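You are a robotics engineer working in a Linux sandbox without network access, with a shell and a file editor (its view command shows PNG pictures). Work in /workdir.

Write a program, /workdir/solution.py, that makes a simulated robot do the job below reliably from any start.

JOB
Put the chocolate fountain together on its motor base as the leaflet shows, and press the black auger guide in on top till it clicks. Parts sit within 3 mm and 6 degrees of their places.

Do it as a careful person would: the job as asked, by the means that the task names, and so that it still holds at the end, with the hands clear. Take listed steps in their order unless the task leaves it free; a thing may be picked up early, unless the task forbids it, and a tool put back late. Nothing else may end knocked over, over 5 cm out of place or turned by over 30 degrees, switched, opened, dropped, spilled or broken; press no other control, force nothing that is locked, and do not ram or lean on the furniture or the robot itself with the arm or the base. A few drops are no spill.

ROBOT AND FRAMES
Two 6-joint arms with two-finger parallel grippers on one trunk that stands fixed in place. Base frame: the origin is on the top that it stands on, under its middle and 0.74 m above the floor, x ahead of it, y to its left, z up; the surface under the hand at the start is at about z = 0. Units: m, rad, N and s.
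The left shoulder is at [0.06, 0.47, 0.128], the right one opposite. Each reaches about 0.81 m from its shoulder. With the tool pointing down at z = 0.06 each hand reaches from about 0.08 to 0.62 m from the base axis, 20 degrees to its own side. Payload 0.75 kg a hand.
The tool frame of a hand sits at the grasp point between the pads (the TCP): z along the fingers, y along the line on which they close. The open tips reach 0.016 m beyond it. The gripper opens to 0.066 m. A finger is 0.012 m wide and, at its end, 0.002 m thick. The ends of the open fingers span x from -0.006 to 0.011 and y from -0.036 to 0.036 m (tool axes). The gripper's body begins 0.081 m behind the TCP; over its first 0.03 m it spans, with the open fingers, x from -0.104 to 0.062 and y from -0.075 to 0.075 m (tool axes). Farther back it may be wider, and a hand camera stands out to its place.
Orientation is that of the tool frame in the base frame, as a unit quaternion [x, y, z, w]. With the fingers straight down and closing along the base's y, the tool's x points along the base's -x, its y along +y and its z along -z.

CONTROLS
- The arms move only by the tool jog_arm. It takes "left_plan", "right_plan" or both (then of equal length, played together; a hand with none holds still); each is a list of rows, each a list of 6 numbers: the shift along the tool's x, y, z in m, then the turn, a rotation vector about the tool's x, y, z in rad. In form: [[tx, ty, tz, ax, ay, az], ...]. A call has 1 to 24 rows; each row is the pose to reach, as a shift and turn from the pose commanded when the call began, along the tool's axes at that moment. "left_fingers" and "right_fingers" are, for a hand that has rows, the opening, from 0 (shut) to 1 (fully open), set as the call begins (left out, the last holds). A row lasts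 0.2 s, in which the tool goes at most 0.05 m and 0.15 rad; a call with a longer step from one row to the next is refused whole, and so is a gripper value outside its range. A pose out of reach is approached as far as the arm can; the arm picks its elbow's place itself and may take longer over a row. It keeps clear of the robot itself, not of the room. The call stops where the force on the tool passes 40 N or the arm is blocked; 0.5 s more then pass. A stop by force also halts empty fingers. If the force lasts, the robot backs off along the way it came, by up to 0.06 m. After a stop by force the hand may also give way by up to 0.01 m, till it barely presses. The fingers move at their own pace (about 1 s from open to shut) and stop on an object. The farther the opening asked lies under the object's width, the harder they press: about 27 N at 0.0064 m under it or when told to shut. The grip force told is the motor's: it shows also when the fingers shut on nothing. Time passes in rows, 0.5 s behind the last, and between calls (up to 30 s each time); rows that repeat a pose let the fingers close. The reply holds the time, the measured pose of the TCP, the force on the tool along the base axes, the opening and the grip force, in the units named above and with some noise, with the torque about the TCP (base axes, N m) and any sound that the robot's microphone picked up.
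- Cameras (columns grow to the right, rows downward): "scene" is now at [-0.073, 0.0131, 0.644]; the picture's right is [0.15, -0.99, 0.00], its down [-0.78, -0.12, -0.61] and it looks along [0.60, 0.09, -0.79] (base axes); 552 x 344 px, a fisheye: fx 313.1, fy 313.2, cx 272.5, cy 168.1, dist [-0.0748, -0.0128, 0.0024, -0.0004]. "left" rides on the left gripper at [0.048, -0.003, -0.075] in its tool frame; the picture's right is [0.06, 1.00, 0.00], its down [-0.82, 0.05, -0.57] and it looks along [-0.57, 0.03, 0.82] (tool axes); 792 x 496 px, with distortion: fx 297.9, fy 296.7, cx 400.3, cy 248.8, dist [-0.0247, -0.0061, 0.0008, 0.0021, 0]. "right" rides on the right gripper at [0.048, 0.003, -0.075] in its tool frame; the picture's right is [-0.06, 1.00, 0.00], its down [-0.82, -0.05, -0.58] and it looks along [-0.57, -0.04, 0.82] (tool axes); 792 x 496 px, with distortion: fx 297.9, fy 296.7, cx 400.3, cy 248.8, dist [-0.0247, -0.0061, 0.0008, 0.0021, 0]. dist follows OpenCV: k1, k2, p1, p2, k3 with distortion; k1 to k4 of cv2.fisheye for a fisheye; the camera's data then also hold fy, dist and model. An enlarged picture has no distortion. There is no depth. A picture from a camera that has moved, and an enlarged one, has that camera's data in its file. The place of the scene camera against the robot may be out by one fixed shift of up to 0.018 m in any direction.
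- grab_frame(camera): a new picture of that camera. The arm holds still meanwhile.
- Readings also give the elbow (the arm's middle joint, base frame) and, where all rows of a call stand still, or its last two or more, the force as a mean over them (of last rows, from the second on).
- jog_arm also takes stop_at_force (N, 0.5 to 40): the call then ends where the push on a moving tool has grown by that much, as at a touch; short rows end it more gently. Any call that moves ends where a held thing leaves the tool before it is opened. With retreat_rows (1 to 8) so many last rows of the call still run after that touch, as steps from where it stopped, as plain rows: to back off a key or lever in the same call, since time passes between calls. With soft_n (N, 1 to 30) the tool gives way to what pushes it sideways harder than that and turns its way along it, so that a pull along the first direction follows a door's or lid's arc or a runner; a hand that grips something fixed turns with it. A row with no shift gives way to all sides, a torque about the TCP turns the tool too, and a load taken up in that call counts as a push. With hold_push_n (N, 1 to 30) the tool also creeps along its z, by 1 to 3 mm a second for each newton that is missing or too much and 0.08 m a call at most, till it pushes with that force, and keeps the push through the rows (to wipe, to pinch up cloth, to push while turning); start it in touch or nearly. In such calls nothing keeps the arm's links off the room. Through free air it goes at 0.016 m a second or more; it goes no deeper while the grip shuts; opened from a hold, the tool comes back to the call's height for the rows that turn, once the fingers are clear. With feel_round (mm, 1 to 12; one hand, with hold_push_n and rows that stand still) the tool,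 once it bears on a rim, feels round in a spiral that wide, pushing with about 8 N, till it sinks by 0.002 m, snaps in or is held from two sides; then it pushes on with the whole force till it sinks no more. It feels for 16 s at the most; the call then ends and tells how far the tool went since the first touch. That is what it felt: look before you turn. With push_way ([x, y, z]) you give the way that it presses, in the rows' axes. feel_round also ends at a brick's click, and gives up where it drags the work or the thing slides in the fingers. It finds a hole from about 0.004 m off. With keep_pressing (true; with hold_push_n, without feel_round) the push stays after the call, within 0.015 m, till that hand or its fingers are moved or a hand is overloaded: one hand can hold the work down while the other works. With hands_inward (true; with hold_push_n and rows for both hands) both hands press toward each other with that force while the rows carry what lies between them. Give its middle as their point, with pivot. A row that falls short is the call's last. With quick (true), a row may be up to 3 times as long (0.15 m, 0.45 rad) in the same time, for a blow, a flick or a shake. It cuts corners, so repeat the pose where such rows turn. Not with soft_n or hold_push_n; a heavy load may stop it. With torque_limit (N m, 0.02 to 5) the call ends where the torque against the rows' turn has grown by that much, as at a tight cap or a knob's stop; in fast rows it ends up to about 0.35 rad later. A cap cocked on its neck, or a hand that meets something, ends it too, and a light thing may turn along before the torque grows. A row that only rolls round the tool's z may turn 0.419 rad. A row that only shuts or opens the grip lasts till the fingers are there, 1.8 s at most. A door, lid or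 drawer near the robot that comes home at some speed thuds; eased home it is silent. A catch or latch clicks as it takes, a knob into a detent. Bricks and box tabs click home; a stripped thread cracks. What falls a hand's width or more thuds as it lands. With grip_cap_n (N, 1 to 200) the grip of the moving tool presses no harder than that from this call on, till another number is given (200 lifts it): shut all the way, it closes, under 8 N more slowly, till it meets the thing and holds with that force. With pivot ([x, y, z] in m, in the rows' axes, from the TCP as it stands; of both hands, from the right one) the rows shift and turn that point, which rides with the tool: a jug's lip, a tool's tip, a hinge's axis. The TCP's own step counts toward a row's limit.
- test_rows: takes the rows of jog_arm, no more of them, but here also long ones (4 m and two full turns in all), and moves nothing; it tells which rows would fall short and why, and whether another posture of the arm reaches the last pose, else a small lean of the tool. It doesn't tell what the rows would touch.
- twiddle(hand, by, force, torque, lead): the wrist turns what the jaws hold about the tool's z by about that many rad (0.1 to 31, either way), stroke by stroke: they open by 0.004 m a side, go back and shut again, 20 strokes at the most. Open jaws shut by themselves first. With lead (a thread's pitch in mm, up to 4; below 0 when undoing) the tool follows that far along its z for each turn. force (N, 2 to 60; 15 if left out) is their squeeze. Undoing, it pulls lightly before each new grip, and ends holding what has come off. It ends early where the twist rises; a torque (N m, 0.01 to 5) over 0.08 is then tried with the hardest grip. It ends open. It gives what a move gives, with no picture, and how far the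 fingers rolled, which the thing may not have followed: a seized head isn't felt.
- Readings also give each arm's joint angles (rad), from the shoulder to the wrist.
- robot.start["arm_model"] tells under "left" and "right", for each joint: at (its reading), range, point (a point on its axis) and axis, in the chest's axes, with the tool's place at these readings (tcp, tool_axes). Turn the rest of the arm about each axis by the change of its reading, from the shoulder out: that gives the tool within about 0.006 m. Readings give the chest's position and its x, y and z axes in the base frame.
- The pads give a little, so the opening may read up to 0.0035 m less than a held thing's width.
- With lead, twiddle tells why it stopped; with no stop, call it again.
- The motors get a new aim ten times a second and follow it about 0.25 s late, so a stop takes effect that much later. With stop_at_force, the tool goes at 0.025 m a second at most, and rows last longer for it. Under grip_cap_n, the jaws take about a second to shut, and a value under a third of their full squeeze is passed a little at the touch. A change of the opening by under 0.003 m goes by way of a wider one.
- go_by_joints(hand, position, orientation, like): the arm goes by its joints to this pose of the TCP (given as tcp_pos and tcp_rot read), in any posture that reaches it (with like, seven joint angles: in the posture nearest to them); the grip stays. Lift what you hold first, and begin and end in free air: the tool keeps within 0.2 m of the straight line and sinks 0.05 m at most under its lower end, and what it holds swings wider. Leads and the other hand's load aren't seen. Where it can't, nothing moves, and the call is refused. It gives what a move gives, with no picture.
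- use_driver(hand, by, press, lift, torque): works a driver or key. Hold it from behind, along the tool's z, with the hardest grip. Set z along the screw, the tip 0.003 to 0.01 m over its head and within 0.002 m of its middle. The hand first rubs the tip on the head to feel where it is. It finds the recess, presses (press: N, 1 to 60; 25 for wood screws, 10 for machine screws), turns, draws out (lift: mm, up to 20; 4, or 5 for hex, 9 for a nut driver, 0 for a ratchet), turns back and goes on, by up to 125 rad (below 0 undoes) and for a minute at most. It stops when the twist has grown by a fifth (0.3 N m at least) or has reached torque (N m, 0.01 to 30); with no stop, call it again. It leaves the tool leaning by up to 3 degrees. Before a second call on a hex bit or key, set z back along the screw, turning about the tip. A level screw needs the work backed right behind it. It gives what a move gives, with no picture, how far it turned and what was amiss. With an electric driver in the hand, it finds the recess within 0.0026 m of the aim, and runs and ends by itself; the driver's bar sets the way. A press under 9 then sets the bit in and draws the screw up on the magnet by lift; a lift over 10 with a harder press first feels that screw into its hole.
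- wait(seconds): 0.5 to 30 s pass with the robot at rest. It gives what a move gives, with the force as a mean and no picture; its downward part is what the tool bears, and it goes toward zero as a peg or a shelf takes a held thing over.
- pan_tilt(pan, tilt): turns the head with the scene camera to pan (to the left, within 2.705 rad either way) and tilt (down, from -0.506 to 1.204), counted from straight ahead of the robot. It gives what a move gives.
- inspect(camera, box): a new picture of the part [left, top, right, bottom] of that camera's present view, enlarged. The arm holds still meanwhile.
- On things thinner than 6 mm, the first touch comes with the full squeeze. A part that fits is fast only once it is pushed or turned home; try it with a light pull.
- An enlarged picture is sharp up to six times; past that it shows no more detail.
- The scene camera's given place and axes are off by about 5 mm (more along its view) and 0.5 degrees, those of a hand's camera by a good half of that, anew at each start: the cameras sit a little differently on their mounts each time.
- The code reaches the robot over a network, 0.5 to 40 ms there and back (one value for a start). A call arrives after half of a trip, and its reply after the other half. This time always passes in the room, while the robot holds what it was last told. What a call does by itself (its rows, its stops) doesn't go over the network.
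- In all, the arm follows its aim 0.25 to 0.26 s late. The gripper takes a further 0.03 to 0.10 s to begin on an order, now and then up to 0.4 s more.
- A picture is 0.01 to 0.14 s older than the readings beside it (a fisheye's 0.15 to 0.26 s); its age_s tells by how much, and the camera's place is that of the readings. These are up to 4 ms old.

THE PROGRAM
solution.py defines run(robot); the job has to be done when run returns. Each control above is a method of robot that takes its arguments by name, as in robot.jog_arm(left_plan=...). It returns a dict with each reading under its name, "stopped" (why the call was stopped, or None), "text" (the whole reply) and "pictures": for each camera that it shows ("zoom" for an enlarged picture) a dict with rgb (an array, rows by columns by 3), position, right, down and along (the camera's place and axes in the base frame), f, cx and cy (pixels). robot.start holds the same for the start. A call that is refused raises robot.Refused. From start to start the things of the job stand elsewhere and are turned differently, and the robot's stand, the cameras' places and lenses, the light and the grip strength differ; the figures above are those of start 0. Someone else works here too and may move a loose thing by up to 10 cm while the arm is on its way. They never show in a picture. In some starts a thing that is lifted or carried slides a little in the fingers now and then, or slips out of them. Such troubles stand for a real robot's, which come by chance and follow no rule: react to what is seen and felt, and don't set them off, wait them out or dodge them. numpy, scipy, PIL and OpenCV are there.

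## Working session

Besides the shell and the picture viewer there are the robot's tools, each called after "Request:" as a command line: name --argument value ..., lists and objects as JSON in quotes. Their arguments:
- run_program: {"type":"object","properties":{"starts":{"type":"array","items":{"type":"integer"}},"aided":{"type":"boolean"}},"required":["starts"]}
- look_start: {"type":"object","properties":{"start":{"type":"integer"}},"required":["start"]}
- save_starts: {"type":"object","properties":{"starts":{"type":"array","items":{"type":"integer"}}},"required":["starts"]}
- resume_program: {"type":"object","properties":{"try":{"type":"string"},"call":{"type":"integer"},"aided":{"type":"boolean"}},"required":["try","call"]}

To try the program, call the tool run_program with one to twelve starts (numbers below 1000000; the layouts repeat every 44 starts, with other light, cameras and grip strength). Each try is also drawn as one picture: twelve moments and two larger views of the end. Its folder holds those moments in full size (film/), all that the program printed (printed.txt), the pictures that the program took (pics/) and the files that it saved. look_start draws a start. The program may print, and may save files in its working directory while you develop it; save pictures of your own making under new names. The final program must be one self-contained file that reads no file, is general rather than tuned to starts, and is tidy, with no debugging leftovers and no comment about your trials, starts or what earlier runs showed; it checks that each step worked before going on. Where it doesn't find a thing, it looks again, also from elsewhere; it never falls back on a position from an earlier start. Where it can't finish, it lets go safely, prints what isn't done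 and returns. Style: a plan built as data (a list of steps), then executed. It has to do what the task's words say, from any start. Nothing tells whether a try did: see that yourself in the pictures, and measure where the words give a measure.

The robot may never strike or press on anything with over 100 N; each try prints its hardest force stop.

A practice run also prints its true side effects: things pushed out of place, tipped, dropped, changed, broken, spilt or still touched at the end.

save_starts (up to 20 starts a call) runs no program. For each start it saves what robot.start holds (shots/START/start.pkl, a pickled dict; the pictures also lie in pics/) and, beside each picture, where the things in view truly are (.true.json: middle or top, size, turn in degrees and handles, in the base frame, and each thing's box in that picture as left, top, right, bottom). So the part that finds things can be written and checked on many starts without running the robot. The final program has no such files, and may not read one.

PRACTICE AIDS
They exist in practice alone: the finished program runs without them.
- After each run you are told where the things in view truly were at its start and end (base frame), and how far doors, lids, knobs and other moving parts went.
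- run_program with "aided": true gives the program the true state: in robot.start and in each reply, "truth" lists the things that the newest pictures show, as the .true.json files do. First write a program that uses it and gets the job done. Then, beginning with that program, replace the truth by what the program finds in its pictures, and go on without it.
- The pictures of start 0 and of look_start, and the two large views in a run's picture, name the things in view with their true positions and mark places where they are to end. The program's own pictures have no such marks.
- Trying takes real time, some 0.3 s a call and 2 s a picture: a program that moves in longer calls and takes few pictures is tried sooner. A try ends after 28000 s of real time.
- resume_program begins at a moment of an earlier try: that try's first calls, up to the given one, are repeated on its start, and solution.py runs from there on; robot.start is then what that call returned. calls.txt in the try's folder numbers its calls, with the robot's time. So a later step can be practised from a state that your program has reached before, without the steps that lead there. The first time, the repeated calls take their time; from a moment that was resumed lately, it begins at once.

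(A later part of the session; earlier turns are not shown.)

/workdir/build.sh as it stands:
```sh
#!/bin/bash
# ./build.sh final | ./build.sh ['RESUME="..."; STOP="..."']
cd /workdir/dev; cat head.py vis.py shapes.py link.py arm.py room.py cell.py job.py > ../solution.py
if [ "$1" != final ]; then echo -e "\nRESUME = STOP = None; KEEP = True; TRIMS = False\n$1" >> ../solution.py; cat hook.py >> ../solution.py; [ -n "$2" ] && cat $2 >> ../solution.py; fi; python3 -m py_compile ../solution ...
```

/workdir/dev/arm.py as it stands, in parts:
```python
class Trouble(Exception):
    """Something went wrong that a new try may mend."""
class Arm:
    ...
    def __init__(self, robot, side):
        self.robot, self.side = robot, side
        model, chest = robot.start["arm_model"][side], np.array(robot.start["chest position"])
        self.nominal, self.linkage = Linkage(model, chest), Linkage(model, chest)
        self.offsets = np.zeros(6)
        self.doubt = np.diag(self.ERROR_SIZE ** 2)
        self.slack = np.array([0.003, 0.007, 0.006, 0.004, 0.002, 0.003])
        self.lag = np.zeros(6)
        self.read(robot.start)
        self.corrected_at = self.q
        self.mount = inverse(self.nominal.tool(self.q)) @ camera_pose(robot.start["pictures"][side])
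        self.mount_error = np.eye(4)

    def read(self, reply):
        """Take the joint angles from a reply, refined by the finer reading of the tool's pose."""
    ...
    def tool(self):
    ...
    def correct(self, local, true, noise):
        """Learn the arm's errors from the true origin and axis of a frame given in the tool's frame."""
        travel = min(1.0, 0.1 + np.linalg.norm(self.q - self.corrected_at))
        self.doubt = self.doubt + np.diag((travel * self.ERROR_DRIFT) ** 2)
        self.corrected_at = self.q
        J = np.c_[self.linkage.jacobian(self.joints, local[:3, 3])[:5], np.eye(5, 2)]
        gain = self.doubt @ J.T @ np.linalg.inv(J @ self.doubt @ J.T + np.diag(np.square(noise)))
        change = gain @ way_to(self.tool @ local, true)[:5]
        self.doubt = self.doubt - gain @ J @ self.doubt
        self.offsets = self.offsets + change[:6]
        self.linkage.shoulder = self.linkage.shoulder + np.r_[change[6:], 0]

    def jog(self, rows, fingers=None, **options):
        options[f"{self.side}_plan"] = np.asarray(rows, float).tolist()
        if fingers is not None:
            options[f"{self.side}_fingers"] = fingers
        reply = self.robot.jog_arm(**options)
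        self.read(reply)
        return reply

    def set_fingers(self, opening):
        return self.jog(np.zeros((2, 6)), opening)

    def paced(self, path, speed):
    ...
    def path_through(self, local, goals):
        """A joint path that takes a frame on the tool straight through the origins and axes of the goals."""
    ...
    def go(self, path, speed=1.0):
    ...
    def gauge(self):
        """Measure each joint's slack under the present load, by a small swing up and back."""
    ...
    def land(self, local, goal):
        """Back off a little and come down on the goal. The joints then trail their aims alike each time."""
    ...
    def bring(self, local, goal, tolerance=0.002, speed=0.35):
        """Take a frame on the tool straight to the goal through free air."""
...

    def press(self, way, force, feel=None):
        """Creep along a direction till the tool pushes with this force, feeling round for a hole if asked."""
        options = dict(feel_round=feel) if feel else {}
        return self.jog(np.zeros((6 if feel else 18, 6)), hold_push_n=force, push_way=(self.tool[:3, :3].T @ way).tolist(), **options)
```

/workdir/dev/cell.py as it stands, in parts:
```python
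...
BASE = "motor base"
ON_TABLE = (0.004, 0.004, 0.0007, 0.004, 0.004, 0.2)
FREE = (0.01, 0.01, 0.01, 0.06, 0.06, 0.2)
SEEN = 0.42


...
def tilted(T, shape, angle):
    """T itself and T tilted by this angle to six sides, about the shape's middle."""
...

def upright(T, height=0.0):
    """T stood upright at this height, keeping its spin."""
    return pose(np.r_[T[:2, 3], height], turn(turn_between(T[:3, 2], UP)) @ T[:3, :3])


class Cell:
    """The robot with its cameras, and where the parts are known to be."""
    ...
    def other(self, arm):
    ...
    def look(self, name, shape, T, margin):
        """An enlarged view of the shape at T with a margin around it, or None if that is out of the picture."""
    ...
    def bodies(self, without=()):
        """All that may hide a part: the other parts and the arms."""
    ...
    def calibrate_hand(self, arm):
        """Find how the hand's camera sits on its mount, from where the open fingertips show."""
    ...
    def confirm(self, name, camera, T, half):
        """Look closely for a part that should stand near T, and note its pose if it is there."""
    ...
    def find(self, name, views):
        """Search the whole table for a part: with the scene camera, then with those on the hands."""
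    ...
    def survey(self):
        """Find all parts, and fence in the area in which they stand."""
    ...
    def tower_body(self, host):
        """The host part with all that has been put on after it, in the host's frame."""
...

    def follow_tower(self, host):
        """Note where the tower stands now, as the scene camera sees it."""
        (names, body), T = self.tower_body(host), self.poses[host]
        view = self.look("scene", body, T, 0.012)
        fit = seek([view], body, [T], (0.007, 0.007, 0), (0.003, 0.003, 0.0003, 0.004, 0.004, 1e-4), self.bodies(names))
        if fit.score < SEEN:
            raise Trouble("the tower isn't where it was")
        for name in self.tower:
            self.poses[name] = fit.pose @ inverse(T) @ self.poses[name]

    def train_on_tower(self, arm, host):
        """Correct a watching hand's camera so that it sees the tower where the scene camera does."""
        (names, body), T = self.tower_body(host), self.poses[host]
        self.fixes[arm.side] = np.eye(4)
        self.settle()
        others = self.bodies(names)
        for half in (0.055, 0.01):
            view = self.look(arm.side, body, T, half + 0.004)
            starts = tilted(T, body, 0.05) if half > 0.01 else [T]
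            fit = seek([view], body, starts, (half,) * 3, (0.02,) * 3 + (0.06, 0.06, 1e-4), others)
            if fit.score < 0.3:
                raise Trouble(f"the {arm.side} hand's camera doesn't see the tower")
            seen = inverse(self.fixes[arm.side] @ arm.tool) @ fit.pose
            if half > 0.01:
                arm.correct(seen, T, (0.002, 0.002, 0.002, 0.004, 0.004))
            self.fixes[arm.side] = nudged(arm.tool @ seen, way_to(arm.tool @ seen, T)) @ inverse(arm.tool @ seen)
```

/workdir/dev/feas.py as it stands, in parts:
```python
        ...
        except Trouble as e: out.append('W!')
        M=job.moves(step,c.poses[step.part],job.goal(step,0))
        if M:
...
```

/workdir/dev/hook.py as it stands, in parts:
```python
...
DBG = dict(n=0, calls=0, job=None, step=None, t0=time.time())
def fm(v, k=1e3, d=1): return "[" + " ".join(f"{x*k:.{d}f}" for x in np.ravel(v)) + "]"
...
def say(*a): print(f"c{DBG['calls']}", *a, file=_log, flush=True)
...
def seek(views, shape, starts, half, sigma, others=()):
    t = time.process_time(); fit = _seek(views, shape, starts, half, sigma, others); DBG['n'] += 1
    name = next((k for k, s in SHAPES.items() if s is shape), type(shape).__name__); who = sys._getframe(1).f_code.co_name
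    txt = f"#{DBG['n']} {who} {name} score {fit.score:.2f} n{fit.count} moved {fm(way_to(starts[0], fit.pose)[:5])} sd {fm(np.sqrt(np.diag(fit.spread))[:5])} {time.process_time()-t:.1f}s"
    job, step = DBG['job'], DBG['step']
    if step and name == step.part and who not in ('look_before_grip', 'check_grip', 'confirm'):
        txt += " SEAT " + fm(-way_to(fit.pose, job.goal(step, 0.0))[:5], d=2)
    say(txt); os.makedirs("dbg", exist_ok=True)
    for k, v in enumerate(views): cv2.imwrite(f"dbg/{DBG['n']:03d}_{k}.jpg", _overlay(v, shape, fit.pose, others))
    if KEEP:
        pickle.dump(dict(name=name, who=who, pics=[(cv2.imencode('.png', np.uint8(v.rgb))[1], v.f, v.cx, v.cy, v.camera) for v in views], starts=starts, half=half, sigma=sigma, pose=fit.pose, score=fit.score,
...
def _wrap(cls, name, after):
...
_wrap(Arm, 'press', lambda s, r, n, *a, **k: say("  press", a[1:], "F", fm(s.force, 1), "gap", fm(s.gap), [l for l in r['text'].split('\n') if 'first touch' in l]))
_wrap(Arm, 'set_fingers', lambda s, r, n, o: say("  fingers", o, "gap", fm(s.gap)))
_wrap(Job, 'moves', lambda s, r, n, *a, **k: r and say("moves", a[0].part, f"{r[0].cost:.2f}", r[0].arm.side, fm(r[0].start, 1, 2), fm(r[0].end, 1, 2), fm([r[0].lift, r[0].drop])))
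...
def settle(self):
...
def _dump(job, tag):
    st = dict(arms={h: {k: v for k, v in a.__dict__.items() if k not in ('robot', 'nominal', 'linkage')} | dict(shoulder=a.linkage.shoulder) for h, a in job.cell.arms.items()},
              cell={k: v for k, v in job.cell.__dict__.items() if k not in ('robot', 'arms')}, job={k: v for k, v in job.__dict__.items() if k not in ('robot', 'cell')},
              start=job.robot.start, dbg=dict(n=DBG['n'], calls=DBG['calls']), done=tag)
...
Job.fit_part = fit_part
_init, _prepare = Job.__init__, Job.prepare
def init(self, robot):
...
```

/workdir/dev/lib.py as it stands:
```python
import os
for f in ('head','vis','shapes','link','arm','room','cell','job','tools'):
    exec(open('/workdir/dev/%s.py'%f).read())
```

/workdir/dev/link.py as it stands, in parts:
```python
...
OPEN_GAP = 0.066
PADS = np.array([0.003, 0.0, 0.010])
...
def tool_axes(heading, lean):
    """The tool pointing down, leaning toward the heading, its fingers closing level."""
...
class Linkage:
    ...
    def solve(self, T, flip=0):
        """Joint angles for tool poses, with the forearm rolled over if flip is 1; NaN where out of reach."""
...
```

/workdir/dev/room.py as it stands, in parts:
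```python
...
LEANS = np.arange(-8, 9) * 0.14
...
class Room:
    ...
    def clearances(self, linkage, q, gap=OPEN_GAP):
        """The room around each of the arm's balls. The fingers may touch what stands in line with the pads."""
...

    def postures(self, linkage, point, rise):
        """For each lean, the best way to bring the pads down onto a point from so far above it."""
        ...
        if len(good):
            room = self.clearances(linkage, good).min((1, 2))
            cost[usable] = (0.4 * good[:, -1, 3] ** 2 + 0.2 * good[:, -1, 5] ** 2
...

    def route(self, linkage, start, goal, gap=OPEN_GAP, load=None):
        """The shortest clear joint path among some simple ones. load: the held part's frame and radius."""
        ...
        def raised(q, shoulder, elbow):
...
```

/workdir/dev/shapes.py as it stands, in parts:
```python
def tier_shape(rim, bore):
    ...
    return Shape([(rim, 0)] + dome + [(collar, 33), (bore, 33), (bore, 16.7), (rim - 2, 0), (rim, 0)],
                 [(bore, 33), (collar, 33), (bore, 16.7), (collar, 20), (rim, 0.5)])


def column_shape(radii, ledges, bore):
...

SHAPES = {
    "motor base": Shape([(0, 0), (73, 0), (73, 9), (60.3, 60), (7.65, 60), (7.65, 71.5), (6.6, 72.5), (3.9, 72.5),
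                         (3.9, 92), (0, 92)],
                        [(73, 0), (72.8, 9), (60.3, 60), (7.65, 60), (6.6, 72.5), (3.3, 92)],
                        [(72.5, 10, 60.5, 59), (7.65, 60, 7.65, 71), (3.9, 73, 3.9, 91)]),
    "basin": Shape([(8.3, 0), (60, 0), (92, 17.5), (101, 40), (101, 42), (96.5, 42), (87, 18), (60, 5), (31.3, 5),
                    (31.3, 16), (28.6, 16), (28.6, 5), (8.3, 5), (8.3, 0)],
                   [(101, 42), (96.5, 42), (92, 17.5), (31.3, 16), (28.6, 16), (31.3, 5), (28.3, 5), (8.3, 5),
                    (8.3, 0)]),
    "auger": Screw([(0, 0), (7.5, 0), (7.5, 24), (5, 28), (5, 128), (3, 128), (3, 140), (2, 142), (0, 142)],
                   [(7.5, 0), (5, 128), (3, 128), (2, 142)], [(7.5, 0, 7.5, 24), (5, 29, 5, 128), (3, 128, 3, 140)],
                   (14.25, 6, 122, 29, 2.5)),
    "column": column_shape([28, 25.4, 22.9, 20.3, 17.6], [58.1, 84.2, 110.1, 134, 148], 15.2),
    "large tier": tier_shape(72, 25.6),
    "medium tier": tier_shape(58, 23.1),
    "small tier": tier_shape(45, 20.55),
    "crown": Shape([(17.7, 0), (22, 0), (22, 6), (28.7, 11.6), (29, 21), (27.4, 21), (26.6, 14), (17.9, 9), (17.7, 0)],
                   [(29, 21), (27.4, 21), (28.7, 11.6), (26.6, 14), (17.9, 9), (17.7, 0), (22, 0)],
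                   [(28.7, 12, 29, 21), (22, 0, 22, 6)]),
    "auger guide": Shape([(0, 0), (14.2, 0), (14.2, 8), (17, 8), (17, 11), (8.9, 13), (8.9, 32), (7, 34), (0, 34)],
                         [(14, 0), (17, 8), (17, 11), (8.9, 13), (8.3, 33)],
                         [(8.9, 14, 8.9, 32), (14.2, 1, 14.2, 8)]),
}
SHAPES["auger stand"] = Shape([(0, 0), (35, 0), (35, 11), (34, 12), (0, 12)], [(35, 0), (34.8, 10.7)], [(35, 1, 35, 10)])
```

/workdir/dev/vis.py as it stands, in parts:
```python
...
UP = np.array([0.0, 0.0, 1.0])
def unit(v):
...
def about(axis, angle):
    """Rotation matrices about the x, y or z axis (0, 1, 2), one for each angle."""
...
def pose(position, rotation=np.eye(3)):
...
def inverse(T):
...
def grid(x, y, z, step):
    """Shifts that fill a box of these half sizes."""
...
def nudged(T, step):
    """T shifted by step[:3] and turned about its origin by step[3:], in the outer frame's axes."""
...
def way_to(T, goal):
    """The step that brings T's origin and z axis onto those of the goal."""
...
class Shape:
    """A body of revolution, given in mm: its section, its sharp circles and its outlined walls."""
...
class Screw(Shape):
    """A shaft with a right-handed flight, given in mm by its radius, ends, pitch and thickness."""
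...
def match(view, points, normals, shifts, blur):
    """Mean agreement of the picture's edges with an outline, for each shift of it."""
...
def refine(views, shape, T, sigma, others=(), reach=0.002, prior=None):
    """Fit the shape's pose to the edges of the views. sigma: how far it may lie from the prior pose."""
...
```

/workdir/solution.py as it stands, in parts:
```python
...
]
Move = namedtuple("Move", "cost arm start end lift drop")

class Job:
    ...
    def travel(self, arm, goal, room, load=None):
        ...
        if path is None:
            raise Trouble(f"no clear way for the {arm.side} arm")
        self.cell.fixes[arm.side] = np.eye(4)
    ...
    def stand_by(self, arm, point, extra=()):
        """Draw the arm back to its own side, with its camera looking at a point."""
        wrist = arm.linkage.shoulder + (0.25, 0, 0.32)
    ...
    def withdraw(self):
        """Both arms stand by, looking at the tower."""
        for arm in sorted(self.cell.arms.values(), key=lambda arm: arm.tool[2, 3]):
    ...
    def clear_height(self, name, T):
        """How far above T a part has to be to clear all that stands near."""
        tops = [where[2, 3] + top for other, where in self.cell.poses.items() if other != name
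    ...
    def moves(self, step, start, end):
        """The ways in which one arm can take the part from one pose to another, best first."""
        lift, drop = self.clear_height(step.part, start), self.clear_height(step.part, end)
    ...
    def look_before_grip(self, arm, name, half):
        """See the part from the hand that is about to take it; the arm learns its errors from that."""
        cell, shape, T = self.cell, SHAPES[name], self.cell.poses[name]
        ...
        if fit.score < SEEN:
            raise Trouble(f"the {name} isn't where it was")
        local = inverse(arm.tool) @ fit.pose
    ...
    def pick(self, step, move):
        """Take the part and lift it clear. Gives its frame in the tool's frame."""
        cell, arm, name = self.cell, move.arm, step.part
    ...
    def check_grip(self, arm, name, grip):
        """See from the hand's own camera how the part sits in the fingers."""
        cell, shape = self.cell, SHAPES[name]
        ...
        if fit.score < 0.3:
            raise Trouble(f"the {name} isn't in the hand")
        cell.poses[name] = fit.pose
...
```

```bash
cd /workdir; python3 - <<'EOF'
s=open('dev/shapes.py').read()
i=s.index("SHAPES = {")
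s=s[:i].replace("(rim, 0.5)])","(rim, 0.1)])")+'''SHAPES = {
    "motor base": Shape([(0, 0), (73, 0), (73, 10.5), (60.1, 61.8), (7.6, 62), (7.6, 73), (6.6, 74), (4, 74), (4, 92),
                         (0, 92)],
                        [(73, 0), (72.8, 10.5), (60.1, 61.8), (7.6, 62), (6.6, 74), (3.3, 92)],
                        [(72.5, 11.5, 60.3, 61), (7.6, 62, 7.6, 72.5), (4, 74.5, 4, 91)]),
    "basin": Shape([(8.35, 0), (60, 0), (90.4, 15.4), (99, 39), (101, 40), (101, 42), (96.5, 42), (87, 18), (60, 5),
                    (31.3, 4.8), (31.3, 17.6), (29.3, 17.6), (29.3, 4.2), (8.35, 4.2), (8.35, 0)],
                   [(101, 42), (101, 40), (96.5, 42), (90.4, 15.4), (31.3, 17.6), (29.3, 17.6), (31.3, 4.8),
                    (8.35, 4.2), (8.35, 1.8)]),
    "auger": Screw([(0, 0), (7.5, 0), (7.5, 24), (5, 28), (5, 128), (3, 128), (3, 140), (2, 142), (0, 142)],
                   [(7.5, 0), (5, 128), (3, 128), (2, 142)], [(7.5, 0, 7.5, 24), (5, 29, 5, 128), (3, 128, 3, 140)],
                   (14.25, 6, 122, 29, 2.5)),
    "auger stand": Shape([(0, 0), (35, 0), (35, 11), (34, 12), (0, 12)], [(35, 0), (34.8, 10.7)], [(35, 1, 35, 10)]),
    "column": column_shape([28, 25.4, 22.8, 20.1, 17.1], [57.6, 83.6, 109.6, 133.5, 148], 15),
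    "large tier": tier_shape(72, 25.65),
    "medium tier": tier_shape(58, 23.1),
    "small tier": tier_shape(45, 20.5),
    "crown": Shape([(17.9, 0), (22, 0), (22, 5), (28.5, 11.4), (29, 21), (27.4, 21), (26.6, 13.8), (17.9, 9),
                    (17.9, 0)],
                   [(29, 21), (27.4, 21), (28.5, 11.4), (26.6, 13.8), (17.9, 9), (17.9, 0), (22, 0), (22, 5)],
                   [(28.5, 12, 29, 21), (22, 0, 22, 5)]),
    "auger guide": Shape([(0, 0), (14.1, 0), (14.1, 7.6), (17, 7.6), (17, 10.6), (8.7, 12.5), (8.7, 32), (7, 34),
                          (0, 34)],
                         [(14.1, 0), (17, 7.6), (17, 10.6), (8.7, 12.5), (8.35, 32.4)],
                         [(8.7, 14, 8.7, 32), (14.1, 1, 14.1, 7.6)]),
}
'''
open('dev/shapes.py','w').write(s)

s=open('dev/arm.py').read()
i=s.index("    def press(self")
s=s[:i]+'''    def press(self, force, seconds, **options):
        """Creep straight down till the tool pushes with this force. Tells why it stopped, if it did."""
        lower = self.path_through(np.eye(4), [raised(self.tool, -0.005)])[-1] - self.offsets
        way = unit((inverse(self.nominal.tool(self.q)) @ self.nominal.tool(lower))[:3, 3])
        rows = np.zeros((round(seconds / 0.2), 6))
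        return self.jog(rows, hold_push_n=force, push_way=way.tolist(), **options)["stopped"]
'''
s=s.replace('''    def set_fingers(self, opening):
        return self.jog(np.zeros((2, 6)), opening)
''','''    def set_gap(self, gap):
        self.jog(np.zeros((2, 6)), min(gap / OPEN_GAP, 1.0))
''')
s=s.replace('''        self.read(reply)
        return reply
''','''        self.read(reply)
        self.clicked |= any(sound in reply["text"] for sound in ("snap", "click"))
        return reply
''')
s=s.replace("        self.lag = np.zeros(6)\n        self.read(robot.start)","        self.lag = np.zeros(6)\n        self.clicked = False\n        self.read(robot.start)")
s=s.replace('''        gain = self.doubt @ J.T @ np.linalg.inv(J @ self.doubt @ J.T + np.diag(np.square(noise)))
        change = gain @ way_to(self.tool @ local, true)[:5]
''','''        gain = self.doubt @ J.T @ np.linalg.inv(J @ self.doubt @ J.T + np.diag(np.square(noise)))
        change = gain @ way_to(self.tool @ local, true)[:5]
''')
open('dev/arm.py','w').write(s)

s=open('dev/room.py').read()
s=s.replace("def postures(self, linkage, point, rise):","def postures(self, linkage, point, rise, gap):").replace("self.clearances(linkage, good).min","self.clearances(linkage, good, gap).min")
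open('dev/room.py','w').write(s)

c=open('dev/cell.py').read()
i=c.index("    def follow_tower")
c=c[:i]+'''    def follow_tower(self, host):
        """Note where the tower stands now, as the scene camera sees it."""
        (names, body), T = self.tower_body(host), self.poses[host]
        for half in (0.007, 0.11):
            view = self.look("scene", body, T, half + 0.005)
            fit = seek([view], body, [T], (half, half, 0), ON_TOWER, self.bodies(names))
            if fit.score > 0.5:
                for name in self.tower:
                    self.poses[name] = pose(np.r_[fit.pose[:2, 3] - T[:2, 3], 0]) @ self.poses[name]
                return
        raise Trouble("the tower doesn't show")

    def train_on_tower(self, arm, host):
        """Correct a watching hand's camera so that it sees the tower where the scene camera does."""
        (names, body), T = self.tower_body(host), self.poses[host]
        self.settle()
        for half in (0.055, 0.01):
            self.fixes[arm.side] = np.eye(4)
            view = self.look(arm.side, body, T, half + 0.004)
            starts = tilted(T, body, 0.05) if half > 0.01 else [T]
            fit = seek([view], body, starts, (half,) * 3, (0.02,) * 3 + (0.06, 0.06, 1e-4), self.bodies(names))
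            if fit.score < FAINT:
                raise Trouble(f"the {arm.side} hand's camera doesn't see the tower")
            seen = inverse(arm.tool) @ fit.pose
            arm.correct(seen, T, (0.002, 0.002, 0.002, 0.004, 0.004))
            self.fixes[arm.side] = aligner(arm.tool @ seen, T)

    def anchor(self, view, host, half=0.0):
        """Correct a view's camera so that it sees the tower where that is known to stand. Tells whether it shows."""
        (names, body), T = self.tower_body(host), self.poses[host]
        if half:
            fit = seek([view], body, [T], (half,) * 3, FREE[:5] + (1e-4,), self.bodies(names))
        else:
            fit = refine([view], body, T, (0.002,) * 3 + (0.01, 0.01, 1e-4), self.bodies(names), 0.003)
        shows = fit.score > SEEN and fit.count > 50
        if shows:
            view.camera = aligner(fit.pose, T) @ view.camera
        return shows
'''
c=c.replace("SEEN = 0.42\n","SEEN, FAINT = 0.42, 0.3\n").replace("FREE = (","ON_TOWER = (0.003, 0.003, 0.0003, 0.004, 0.004, 1e-4)\nFREE = (")
c=c.replace('''def upright(T''','''def aligner(T, goal):
    """The motion that puts T's origin and axis on those of the goal."""
    return nudged(T, way_to(T, goal)) @ inverse(T)


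def upright(T''')
open('dev/cell.py','w').write(c)
EOF
cat > dev/job.py <<'EOF'


# ---------------------------------------------------------------- the job

# seat: the part's height on its host. entry: how far above the seat it is lined up before it goes on.
# grip: the height at which it is held. lean: how far the hand may lean with it. click: whether it is pressed in.
Step = namedtuple("Step", "part host seat entry grip lean click", defaults=[False])
PLAN = [
    Step("basin", BASE, 0.0620, 0.034, 0.0120, 0.45),
    Step("auger", BASE, 0.0740, 0.022, 0.1345, 1.15),
    Step("column", "basin", 0.0042, 0.134, 0.1220, 1.15),
    Step("large tier", "column", 0.0409, 0.056, 0.0275, 0.85),
    Step("medium tier", "column", 0.0669, 0.053, 0.0275, 0.85),
    Step("small tier", "column", 0.0929, 0.042, 0.0275, 0.85),
    Step("crown", "column", 0.1340, 0.018, 0.0155, 0.85),
    Step("auger guide", "column", 0.1404, 0.014, 0.0220, 0.60, click=True),
]
Move = namedtuple("Move", "cost arm start end lift drop")
Region = namedtuple("Region", "radius height")
PUSH = 7


def opening(step):
    """How far the fingers open to pass the part down to where they hold it."""
    return min(2 * max(r for r, z in SHAPES[step.part].hull if z > step.grip - 0.006) + 0.026, OPEN_GAP)


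class Job:
    def __init__(self, robot):
        self.robot = robot
        self.cell = Cell(robot)
        self.held = None

    # -- moving about

    def travel(self, arm, goal, room, load=None):
        path = room.route(arm.linkage, arm.joints, goal, arm.gap, load)
        if path is None:
            raise Trouble(f"no clear way for the {arm.side} arm")
        self.cell.fixes[arm.side] = np.eye(4)
        arm.go(path)

    def stand_by(self, arm, point, extra=()):
        """Draw the arm back to its own side, with its camera looking at a point."""
        wrist = arm.linkage.shoulder + (0.25, 0, 0.32)
        way = np.asarray(point) - wrist
        lean = np.clip(np.arctan2(np.hypot(*way[:2]) - 0.03, -way[2] - 0.135) - 0.55, 0.2, 0.85)
        R = tool_axes(np.arctan2(way[1], way[0]), lean)
        goal = arm.linkage.solve(pose(wrist + R[:, 2] * arm.linkage.hand, R))
        if abs(goal - arm.joints).max() > 0.12:
            self.travel(arm, goal, self.cell.room(arm, extra=extra))
        if arm.gap < OPEN_GAP - 0.003:
            arm.set_gap(OPEN_GAP)

    def withdraw(self):
        """Both arms stand by, looking at the tower."""
        for arm in sorted(self.cell.arms.values(), key=lambda arm: arm.tool[2, 3]):
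            self.stand_by(arm, raised(self.cell.poses[BASE], 0.16)[:3, 3])

    def rise(self, arm):
        """Lift the empty hand straight up, clear of what stands around it."""
        tips = arm.tool @ pose(PADS)
        tops = [T[2, 3] + SHAPES[name].height for name, T in self.cell.poses.items()
                if np.linalg.norm(T[:2, 3] - tips[:2, 3]) < SHAPES[name].radius + 0.05]
        height = max(tops, default=0.02) + 0.045 - tips[2, 3]
        if height > 0:
            arm.go(arm.path_through(pose(PADS), [raised(tips, height)]), 0.35)

    # -- choosing

    def clear_height(self, name, T):
        """How far above T a part has to be to clear all that stands near."""
        tops = [where[2, 3] + top for other, where in self.cell.poses.items() if other != name
                for radius, top in SHAPES[other].hull
                if np.linalg.norm(where[:2, 3] - T[:2, 3]) < radius + SHAPES[name].radius + 0.035]
        return max(max(tops, default=0.0) - T[2, 3] + 0.03, 0.06)

    def moves(self, step, start, end):
        """The ways in which one arm can take the part from one pose to another, best first."""
        lift, drop = self.clear_height(step.part, start), self.clear_height(step.part, end)
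        lift = max(lift, SHAPES[step.part].height - step.grip + 0.05)
        found = []
        for arm in self.cell.arms.values():
            room = self.cell.room(arm, [step.part])
            take = room.postures(arm.linkage, raised(start, step.grip)[:3, 3], lift, opening(step))
            put = room.postures(arm.linkage, raised(end, step.grip)[:3, 3], drop, opening(step))
            costs = take.cost + put.cost + (LEANS - 0.2) ** 2 + np.where(abs(LEANS) > step.lean, np.inf, 0)
            found += [Move(cost, arm, a, b, lift, drop) for cost, a, b in zip(costs, take.joints, put.joints)
                      if np.isfinite(cost)]
        return sorted(found, key=lambda move: move.cost)

    def choose(self, step, end):
        """The best move of the part to that pose for which there is a clear way, or None."""
        cell = self.cell
        for move in self.moves(step, cell.poses[step.part], end)[:6]:
            arm, load = move.arm, (self.aimed_grip(step, move), SHAPES[step.part].radius)
            if (cell.room(arm).route(arm.linkage, arm.joints, move.start)
                    and cell.room(arm, [step.part]).route(arm.linkage, move.start, move.end, opening(step), load)):
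                return move
        return None

    def aimed_grip(self, step, move):
        """The part's frame in the tool's frame, as the move means to hold it."""
        R = move.arm.linkage.tool(move.start)[:3, :3]
        return pose(PADS - R.T @ UP * step.grip, R.T)

    def goal(self, step, height=0.0):
        """The part's pose so far above its seat."""
        return raised(self.cell.poses[step.host], step.seat + height)

    def free_places(self, step):
        """Places on the table with room for the part, the roomiest first."""
        cell, radius = self.cell, SHAPES[step.part].radius
        spots = grid(0.16, 0.3, 0, 0.04) + (0.25, 0, 0)
        room = -spots[:, :2] @ cell.fence[:, :2].T - cell.fence[:, 2] + 0.02
        for name, T in cell.poses.items():
            size = SHAPES["basin"].radius + 0.03 if name == BASE else SHAPES[name].radius
            room = np.c_[room, np.linalg.norm(spots[:, :2] - T[:2, 3], axis=1) - size]
        room = room.min(1)
        return [pose(spots[k]) for k in np.argsort(-room)[:12] if room[k] > radius + 0.012]

    # -- taking a part

    def look_before_grip(self, arm, name, half):
        """See the part from the hand that is about to take it; the arm learns its errors from that."""
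        cell, shape, T = self.cell, SHAPES[name], self.cell.poses[name]
        cell.settle()
        view = cell.look(arm.side, shape, T, half + 0.005)
        starts = tilted(T, shape, 0.05) if half > 0.01 else [T]
        fit = seek([view], shape, starts, (half,) * 3, FREE, cell.bodies([name]))
        if fit.score < SEEN:
            raise Trouble(f"the {name} isn't where it was")
        local = inverse(arm.tool) @ fit.pose
        arm.correct(local, T, (0.005, 0.005, 0.0007, 0.004, 0.004))
        cell.poses[name] = arm.tool @ local

    def pick(self, step, move):
        """Take the part and lift it clear. Gives its frame in the tool's frame."""
        cell, arm, name, shape = self.cell, move.arm, step.part, SHAPES[step.part]
        self.travel(arm, move.start, cell.room(arm))
        arm.gauge()
        grip = self.aimed_grip(step, move)
        self.look_before_grip(arm, name, 0.028)
        if opening(step) < OPEN_GAP:
            arm.set_gap(opening(step))
        aside = pose(unit(arm.tool[:3, 0] * (-1, -1, 0)) * 0.022 * (name == "basin"))
        arm.bring(grip, aside @ raised(cell.poses[name], shape.height - step.grip + 0.014), 0.004)
        self.look_before_grip(arm, name, 0.008)
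        arm.go(arm.path_through(grip, [aside @ raised(cell.poses[name], 0.002), cell.poses[name]]), 0.25)
        for attempt in range(4):
            self.look_before_grip(arm, name, 0.007)
            miss = way_to(arm.tool @ grip, cell.poses[name])
            if np.linalg.norm(miss[:2]) < 0.0025 and -0.0015 < miss[2] < 0.0025:
                break
            if attempt == 3 and np.linalg.norm(miss[:3]) > 0.004:
                raise Trouble(f"the fingers don't get round the {name}")
            arm.land(grip, cell.poses[name])
        origin = cell.poses[name]
        grip = inverse(arm.tool) @ origin
        arm.set_gap(0.0)
        self.held = (step, move, grip, origin)
        arm.go(arm.path_through(grip, self.way_up(name, origin, move.lift)), 0.35)
        return self.check_grip(arm, name, grip)

    def way_up(self, name, T, lift):
        """Poses that lift a part, drawing it out from under the basin's rim if it stands there."""
        away = (T - self.cell.poses[BASE])[:3, 3] * (1, 1, 0)
        overlap = SHAPES["basin"].radius + SHAPES[name].radius + 0.018 - np.linalg.norm(away)
        if "basin" not in self.cell.tower or overlap < 0 or T[2, 3] > 0.03:
            return [raised(T, lift)]
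        return [raised(T, 0.035)] + [pose(unit(away) * overlap) @ raised(T, height) for height in (0.05, lift)]

    def check_grip(self, arm, name, grip):
        """See from the hand's own camera how the part sits in the fingers."""
        cell, shape = self.cell, SHAPES[name]
        cell.settle()
        T = arm.tool @ grip
        view = cell.look(arm.side, shape, T, 0.015)
        fit = seek([view], shape, tilted(T, shape, 0.05), (0.008,) * 3, FREE, cell.bodies([name]))
        if fit.score < SEEN:
            swung = [arm.tool @ pose(PADS, about(1, angle)) @ pose(-PADS) @ grip for angle in np.arange(-8, 9) * 0.08]
            fit = seek([view], shape, swung, (0.012,) * 3, FREE, cell.bodies([name]))
        if arm.gap < 0.003 or fit.score < FAINT:
            raise Trouble(f"the {name} isn't in the hand")
        cell.poses[name] = fit.pose
        grip = inverse(arm.tool) @ fit.pose
        self.held = self.held[:2] + (grip,) + self.held[3:]
        return grip

    def carry(self, step, move):
        """Take the part and bring it above the move's end. Gives its frame in the tool's frame."""
        arm, grip = move.arm, self.pick(step, move)
        self.travel(arm, move.end, self.cell.room(arm, [step.part]), (grip, SHAPES[step.part].radius))
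        arm.gauge()
        return self.check_grip(arm, step.part, grip)

    # -- putting a part on

    def sight(self, step, arm, grip, half):
        """See the held part against the tower with all three cameras. Gives its frame in the tool's frame anew."""
        cell, name, shape = self.cell, step.part, SHAPES[step.part]
        cell.settle()
        T = cell.poses[name] = arm.tool @ grip
        below = np.clip(T[2, 3] - self.goal(step)[2, 3], 0, 0.06) + 0.03
        region = Region(max(shape.radius, 0.035), shape.height + below)
        views = [cell.look(camera, region, raised(T, -below), half + 0.005)
                 for camera in ("scene", cell.other(arm).side, arm.side)]
        shown = [cell.anchor(view, step.host, span) for view, span in zip(views, (0, 0, half))]
        if not any(shown):
            raise Trouble("the tower isn't where it was")
        starts = tilted(T, shape, 0.04) if half > 0.01 else [T]
        fit = seek(views if shown[2] else views[:2], shape, starts, (half,) * 3, FREE, cell.bodies([name]))
        if fit.score < FAINT:
            return self.check_grip(arm, name, grip)
        arm.correct(grip, fit.pose, (0.001, 0.001, 0.001, 0.01, 0.01))
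        cell.poses[name] = fit.pose
        return inverse(arm.tool) @ fit.pose

    def line_up(self, step, arm, grip, height):
        goal = self.goal(step, height)
        for _ in range(3):
            arm.bring(grip, goal, 0.001)
            grip = self.sight(step, arm, grip, 0.005)
            miss = way_to(arm.tool @ grip, goal)
            if np.linalg.norm(miss[:2]) < 0.0012 and abs(miss[2]) < 0.003 and np.linalg.norm(miss[3:]) < 0.02:
                break
        return grip

    def seat(self, step, arm, grip, drop):
        """Lower the part onto its seat with a light push. Where it catches, line it up anew and feel round."""
        grip = self.sight(step, arm, grip, 0.018)
        arm.bring(grip, self.goal(step, drop - 0.012), 0.003)
        height, caught = step.entry, 0
        while caught < 6:
            grip = self.line_up(step, arm, grip, height)
            arm.press(PUSH, 3.6, **(dict(feel_round=3) if caught % 2 else {}))
            arm.press(1, 2.0)
            grip = self.sight(step, arm, grip, 0.007)
            reached = way_to(self.goal(step), arm.tool @ grip)[2]
            if reached < 0.003 + 0.002 * step.click:
                return grip
            caught += height - reached < 0.04
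            height = min(reached + 0.005, step.entry)
        raise Trouble(f"the {step.part} doesn't go on")

    def click_in(self, step, arm):
        for force in (10, 14, 19, 25, 32):
            if arm.clicked:
                break
            arm.press(force, 2.0)
        arm.press(1, 3.0)

    def let_go(self, step, arm):
        arm.set_gap(min(opening(step), arm.gap + 0.02))
        self.held = None
        self.rise(arm)

    def set_down(self, step, arm, grip, place):
        """Lower the held part onto a place on the table and let go."""
        arm.bring(grip, raised(place, 0.022), 0.002)
        arm.press(3, 2.6)
        self.cell.poses[step.part] = upright(arm.tool @ grip, place[2, 3])
        self.let_go(step, arm)

    def inspect(self, step, watcher):
        """See that the part sits in its place, with the hands clear."""
        cell, name, shape, goal = self.cell, step.part, SHAPES[step.part], self.goal(step)
        cell.settle()
        region = Region(max(shape.radius, 0.035), shape.height + 0.04)
        views = [cell.look(camera, region, raised(goal, -0.03), 0.01) for camera in ("scene", watcher.side)]
        for view in views:
            cell.anchor(view, step.host)
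        fit = seek(views, shape, [cell.poses[name]], (0.007,) * 3, FREE, cell.bodies([name]))
        miss = way_to(fit.pose, goal)
        cell.poses[name] = fit.pose
        if fit.score < FAINT or np.linalg.norm(miss[:3]) > 0.0028 or np.linalg.norm(miss[3:]) > 0.08:
            raise Trouble(f"the {name} doesn't sit in its place")
        cell.poses[name] = upright(fit.pose, goal[2, 3])

    # -- the steps

    def prepare(self):
        cell = self.cell
        for arm in cell.arms.values():
            self.stand_by(arm, (0.27, 0.0, 0.05), extra=[(0.25, 0.0, 0.45, 0.16)])
        self.robot.pan_tilt(pan=0.0, tilt=1.0)
        for arm in cell.arms.values():
            cell.calibrate_hand(arm)
        cell.survey()

    def shift(self, step):
        """Move a part to a free place from which it can be put on."""
        for place in self.free_places(step):
            move = self.moves(step, place, self.goal(step)) and self.choose(step, place)
            if move:
                self.set_down(step, move.arm, self.carry(step, move), place)
                self.withdraw()
                self.cell.confirm(step.part, "scene", place, 0.02)
                return
        raise Trouble(f"the {step.part} is out of reach")

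    def fit_part(self, step):
        cell = self.cell
        self.withdraw()
        cell.fixes["scene"] = cell.level
        cell.follow_tower(step.host)
        move = self.choose(step, self.goal(step))
        if move is None:
            self.shift(step)
            move = self.choose(step, self.goal(step))
        if move is None:
            raise Trouble(f"the {step.part} is out of reach")
        arm = move.arm
        cell.train_on_tower(cell.other(arm), step.host)
        grip = self.carry(step, move)
        arm.clicked = False
        self.seat(step, arm, grip, move.drop)
        if step.click:
            self.click_in(step, arm)
        self.let_go(step, arm)
        self.withdraw()
        self.inspect(step, cell.other(arm))
        cell.tower.append(step.part)

    def recover(self, step):
        """Put back what is held, draw the arms back and look for the part anew."""
        cell = self.cell
        if self.held:
            step, move, grip, origin = self.held
            arm = move.arm
            cell.settle()
            if arm.gap > 0.003:
                T = arm.tool @ grip
                arm.go(arm.path_through(grip, [raised(T, self.clear_height(step.part, T))]), 0.35)
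                self.travel(arm, move.start, cell.room(arm, [step.part]), (grip, SHAPES[step.part].radius))
                self.set_down(step, arm, grip, origin)
            self.held = None
        for arm in cell.arms.values():
            self.rise(arm)
        last = cell.poses.pop(step.part, None)
        self.withdraw()
        if not (last is not None and cell.confirm(step.part, "scene", last, 0.012) or cell.find(step.part, {})):
            raise Trouble(f"the {step.part} is lost")


def run(robot):
    job = Job(robot)
    job.prepare()
    for step in PLAN:
        for attempt in range(3):
            try:
                job.fit_part(step)
                break
            except Trouble as trouble:
                print(trouble)
                job.recover(step)
        else:
            return
EOF
python3 - <<'EOF'
j=open('/workdir/dev/job.py').read()
j=j.replace('        cell.fixes["scene"] = cell.level\n','')
open('/workdir/dev/job.py','w').write(j)
h=open('/workdir/dev/hook.py').read()
h=h.replace("_wrap(Arm, 'set_fingers'","_wrap(Arm, 'set_gap'")
import re
h=re.sub(r"_wrap\(Arm, 'press'.*\n","""_wrap(Arm, 'press', lambda s, r, n, *a, **k: say("  press", a, k or '', "F", fm(s.force, 1), "gap", fm(s.gap), "z %.1f" % (s.tool[2, 3] * 1e3), [l[-26:] for l in DBG['last']['text'].split('\\\\n') if 'first touch' in l] or ''))\n""",h)
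h=re.sub(r"_wrap\(Job, 'moves'.*\n","""_wrap(Job, 'choose', lambda s, r, n, *a, **k: r and say("move", a[0].part, f"{r.cost:.2f}", r.arm.side, fm(r.start, 1, 2), fm(r.end, 1, 2), fm([r.lift, r.drop], d=0)))
_anchor = Cell.anchor
def anchor(self, view, host, half=0.0):
    b = view.camera; r = _anchor(self, view, host, half); T = self.poses[DBG['step'].part]
    DBG.setdefault('anch', []).append(fm(way_to(T, view.camera @ inverse(b) @ T)[:3]) if r else 'no'); return r
Cell.anchor = anchor
""",h)
h=h.replace("""    say(txt); os""","""    if who in ('sight', 'inspect'): txt += " A " + ' '.join(DBG.pop('anch', []))
    if who != 'anchor': say(txt)
    os""").replace(""" sd {fm(np.sqrt(np.diag(fit.spread))[:5])} {time.process_time()-t:.1f}s""","").replace("job.goal(step, 0.0))[:5], d=2","job.goal(step, 0.0))[:5], d=1")
h=h.replace("_init, _prepare =","""_recover = Job.recover
def recover(self, step):
    say("TROUBLE", sys.exc_info()[1]); return _recover(self, step)
Job.recover = recover
_init, _prepare =""")
h=h.replace("job={k: v for k, v in job.__dict__.items() if k not in ('robot', 'cell')}","job={}")
open('/workdir/dev/hook.py','w').write(h)
EOF
sed -i 's/M=job.moves(step,c.poses\[step.part\],job.goal(step,0))/m=job.choose(step,job.goal(step,0)); M=[m] if m else []/' dev/feas.py; python3 dev/feas.py | cut -c1-130; ./build.sh ''
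```

```text
 0 L0.4/+8       L0.6/-24      L0.0/+16      R1.7/+48      L0.4/+16      L0.2/+24      L0.2/+8       L1.4/+24      3.1s
 1 L0.4/+8       L0.6/-24      L0.0/+16      L1.0/+40      L0.5/+8       L0.4/+32      L0.2/+8       L1.3/-32      3.5s
 2 L0.4/+8       R0.7/+56      L0.2/+32      R0.9/+48      R0.6/+40      R1.8/+40      L0.4/+32      L0.5/+24      2.5s
 3 L0.4/+8       R0.4/+48      L0.1/+24      R0.4/+32      R0.0/+24      R0.2/+16      L0.5/+24      R0.1/+24      3.0s
 4 L0.4/+8       R0.2/+32      R0.3/+40      R0.4/+32      R0.1/+24      R0.1/+24      L0.4/+24      L0.1/+24      2.9s
 5 L0.4/+8       R0.7/+56      L0.3/+24      R0.6/+32      R0.1/+32      R1.3/+24      L0.3/+24      L0.2/+32      3.0s
 6 L0.4/+8       L1.2/+32      R0.4/+48      R0.5/+32      L0.0/+16      L0.0/+16      L0.3/+8       ---           8.7s
 7 L0.4/+8       L1.1/+24      R0.1/+24      R0.5/+32      R0.0/+8       R0.7/-24      R0.8/-8       R0.1/+8       4.4s
 8 L0.5/+0       L1.1/-40      L0.7/+0       R1.7/+48      L1.0/+24      L0.5/-8       L1.2/+32      L0.1/-8       3.7s
 9 L0.4/+8       L1.0/+40      R0.6/+48      R0.4/+32      L0.0/+8       R0.2/+16      R0.3/+16      L0.0/+8       4.4s
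10 L0.4/+8       L0.9/-24      L1.4/-40      R1.3/+48      L0.0/+8       R2.3/+48      L0.3/-8       L0.8/+16      3.1s
11 L0.4/+8       L1.0/-32      L0.0/+24      R1.0/+48      R1.5/+48      R2.1/+48      L0.4/+16      L0.1/+0       3.3s
12 L0.4/+8       L1.2/-24      R0.2/+32      R0.5/+32      R0.0/+16      R0.0/+16      R0.6/+8       L0.2/+24      2.7s
13 L0.4/+8       L0.8/+32      L0.1/+24      R1.0/+40      L0.0/+16      L1.5/+48      L0.6/+32      L0.1/+0       2.9s
14 L0.4/+8       L0.5/+24      L0.1/+8       ---           L0.4/+8       L2.0/+48      L0.2/+8       L0.0/+8       2.8s
15 L0.4/+8       L0.7/+32      L0.1/+16      L1.4/+48      R0.4/+40      L0.0/+16      R1.3/+40      L1.1/+16      3.0s
16 L0.4/+8       L0.7/+32      R0.4/+48      R0.5/+32      R0.3/+32      R1.5/+32      L0.4/+24      R0.4/+32      2.5s
17 L0.4/+8       L0.8/-16      R0.4/+40      R1.0/+16      R0.0/+24      R0.6/+16      L1.0/+16      L0.0/+16      2.7s
18 L0.4/+8       L0.1/+24      R0.4/+40      R0.4/+32      R0.6/+32      R0.1/+16      L0.2/+16      L0.2/+16      3.3s
19 L0.4/+8       L1.1/-32      L1.8/-48      R0.6/+32      R0.3/+32      L0.6/+48      R0.6/+32      L0.3/+0       3.3s
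20 L0.4/+8       L1.1/+32      R0.2/+40      R0.5/+32      R0.0/+16      L0.2/+32      R0.5/+8       L0.4/+24      4.4s
21 L0.4/+8       L0.7/-16      L0.1/+24      R0.4/+32      R0.2/+32      R1.3/+32      L0.5/+16      R0.3/+32      2.9s
22 L0.4/+8       L0.4/+24      L1.1/+24      L1.1/+48      R1.7/+48      L0.0/+16      L0.3/+8       L0.8/+16      3.0s
23 L0.4/+8       L1.0/-32      L0.1/+16      R0.8/+32      R0.1/+32      L1.4/+48      L0.4/+8       R0.4/+32      3.0s
24 L0.4/+8       L0.7/+40      L0.7/+16      R1.6/+48      R1.4/+48      L0.7/+48      L0.2/+8       L1.5/+32      3.3s
25 L0.4/+8       L0.3/-16      R1.5/+64      R1.7/+48      L0.1/+16      L0.4/+24      L0.2/+8       L0.6/-16      5.1s
26 L0.4/+8       L0.5/+24      L0.4/+24      R0.4/+32      L0.0/+24      R0.7/+16      L0.2/+8       L0.3/+8       3.6s
27 L0.4/+8       R0.7/+56      L0.1/+32      R1.0/+24      R0.1/+24      R1.5/+32      R0.3/+24      L0.6/+24      2.9s
28 L0.4/+8       R0.7/+56      R0.3/+40      R0.5/+32      R0.1/+24      R1.1/+24      L0.3/+24      R0.8/+32      2.4s
29 L0.4/+8       R0.5/+48      L0.2/+32      R0.5/+32      R0.1/+32      R1.4/+32      L0.4/+24      R0.3/+32      2.2s
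```

```bash
cd /workdir
cat > sum.py <<'EOF'
#!/usr/bin/env python3
import sys,glob,re
pre=sys.argv[1] if len(sys.argv)>1 else sorted(glob.glob('/workdir/runs/*'))[-1].split('/')[-1][:3]
dirs=[d for d in sorted(glob.glob('/workdir/runs/*')) if d.split('/')[-1][:3]>=pre and (len(sys.argv)<3 or d.split('/')[-1][:3]<=sys.argv[2])]
for d in dirs:
    try: L=open(d+'/dbg.txt').read().split('\n')
    except OSError: continue
    out=[]; notes=[]; cur=None
    for l in L:
        if '=====' in l:
            m=re.match(r'c(\d+) ===== (.*) state',l); cur=dict(n=m[2].split()[-1][:5] if 'tier' not in m[2] else m[2][:5],c=int(m[1]),p=0,f=0,seat='',side='',low=1); out.append(cur)
        elif cur:
            if ' move ' in l: cur['side']+='L' if ' left ' in l else 'R'
            if 'press (7' in l: cur['p']+=1; cur['f']+='feel' in l
            m=re.search(r'(sight|check_grip|look_before_grip|inspect) .* score ([\d.]+)',l)
            if m: cur['low']=min(cur['low'],float(m[2]))
            m=re.search(r'inspect .*SEAT \[(\S+) (\S+) (\S+) (\S+) (\S+)\]',l)
            if m: v=[float(x) for x in m.groups()]; cur['seat']='%.1f/%.1f/%.0f'%((v[0]**2+v[1]**2)**.5,v[2],(v[3]**2+v[4]**2)**.5)
        if any(w in l for w in ('TROUBLE','Traceback','TEXT','END')) or ('STOPPED' in l and 'sank and bears' not in l): notes.append(l[:260])
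    print(d.split('/')[-1],' | '.join(f"{c['n']} {c['side']} p{c['p']}{'f%d'%c['f'] if c['f'] else ''} {c['low']:.2f} {c['seat']}" for c in out))
    for n in notes: print('     ',n)
EOF
chmod +x sum.py
```

```text
(no output)
```

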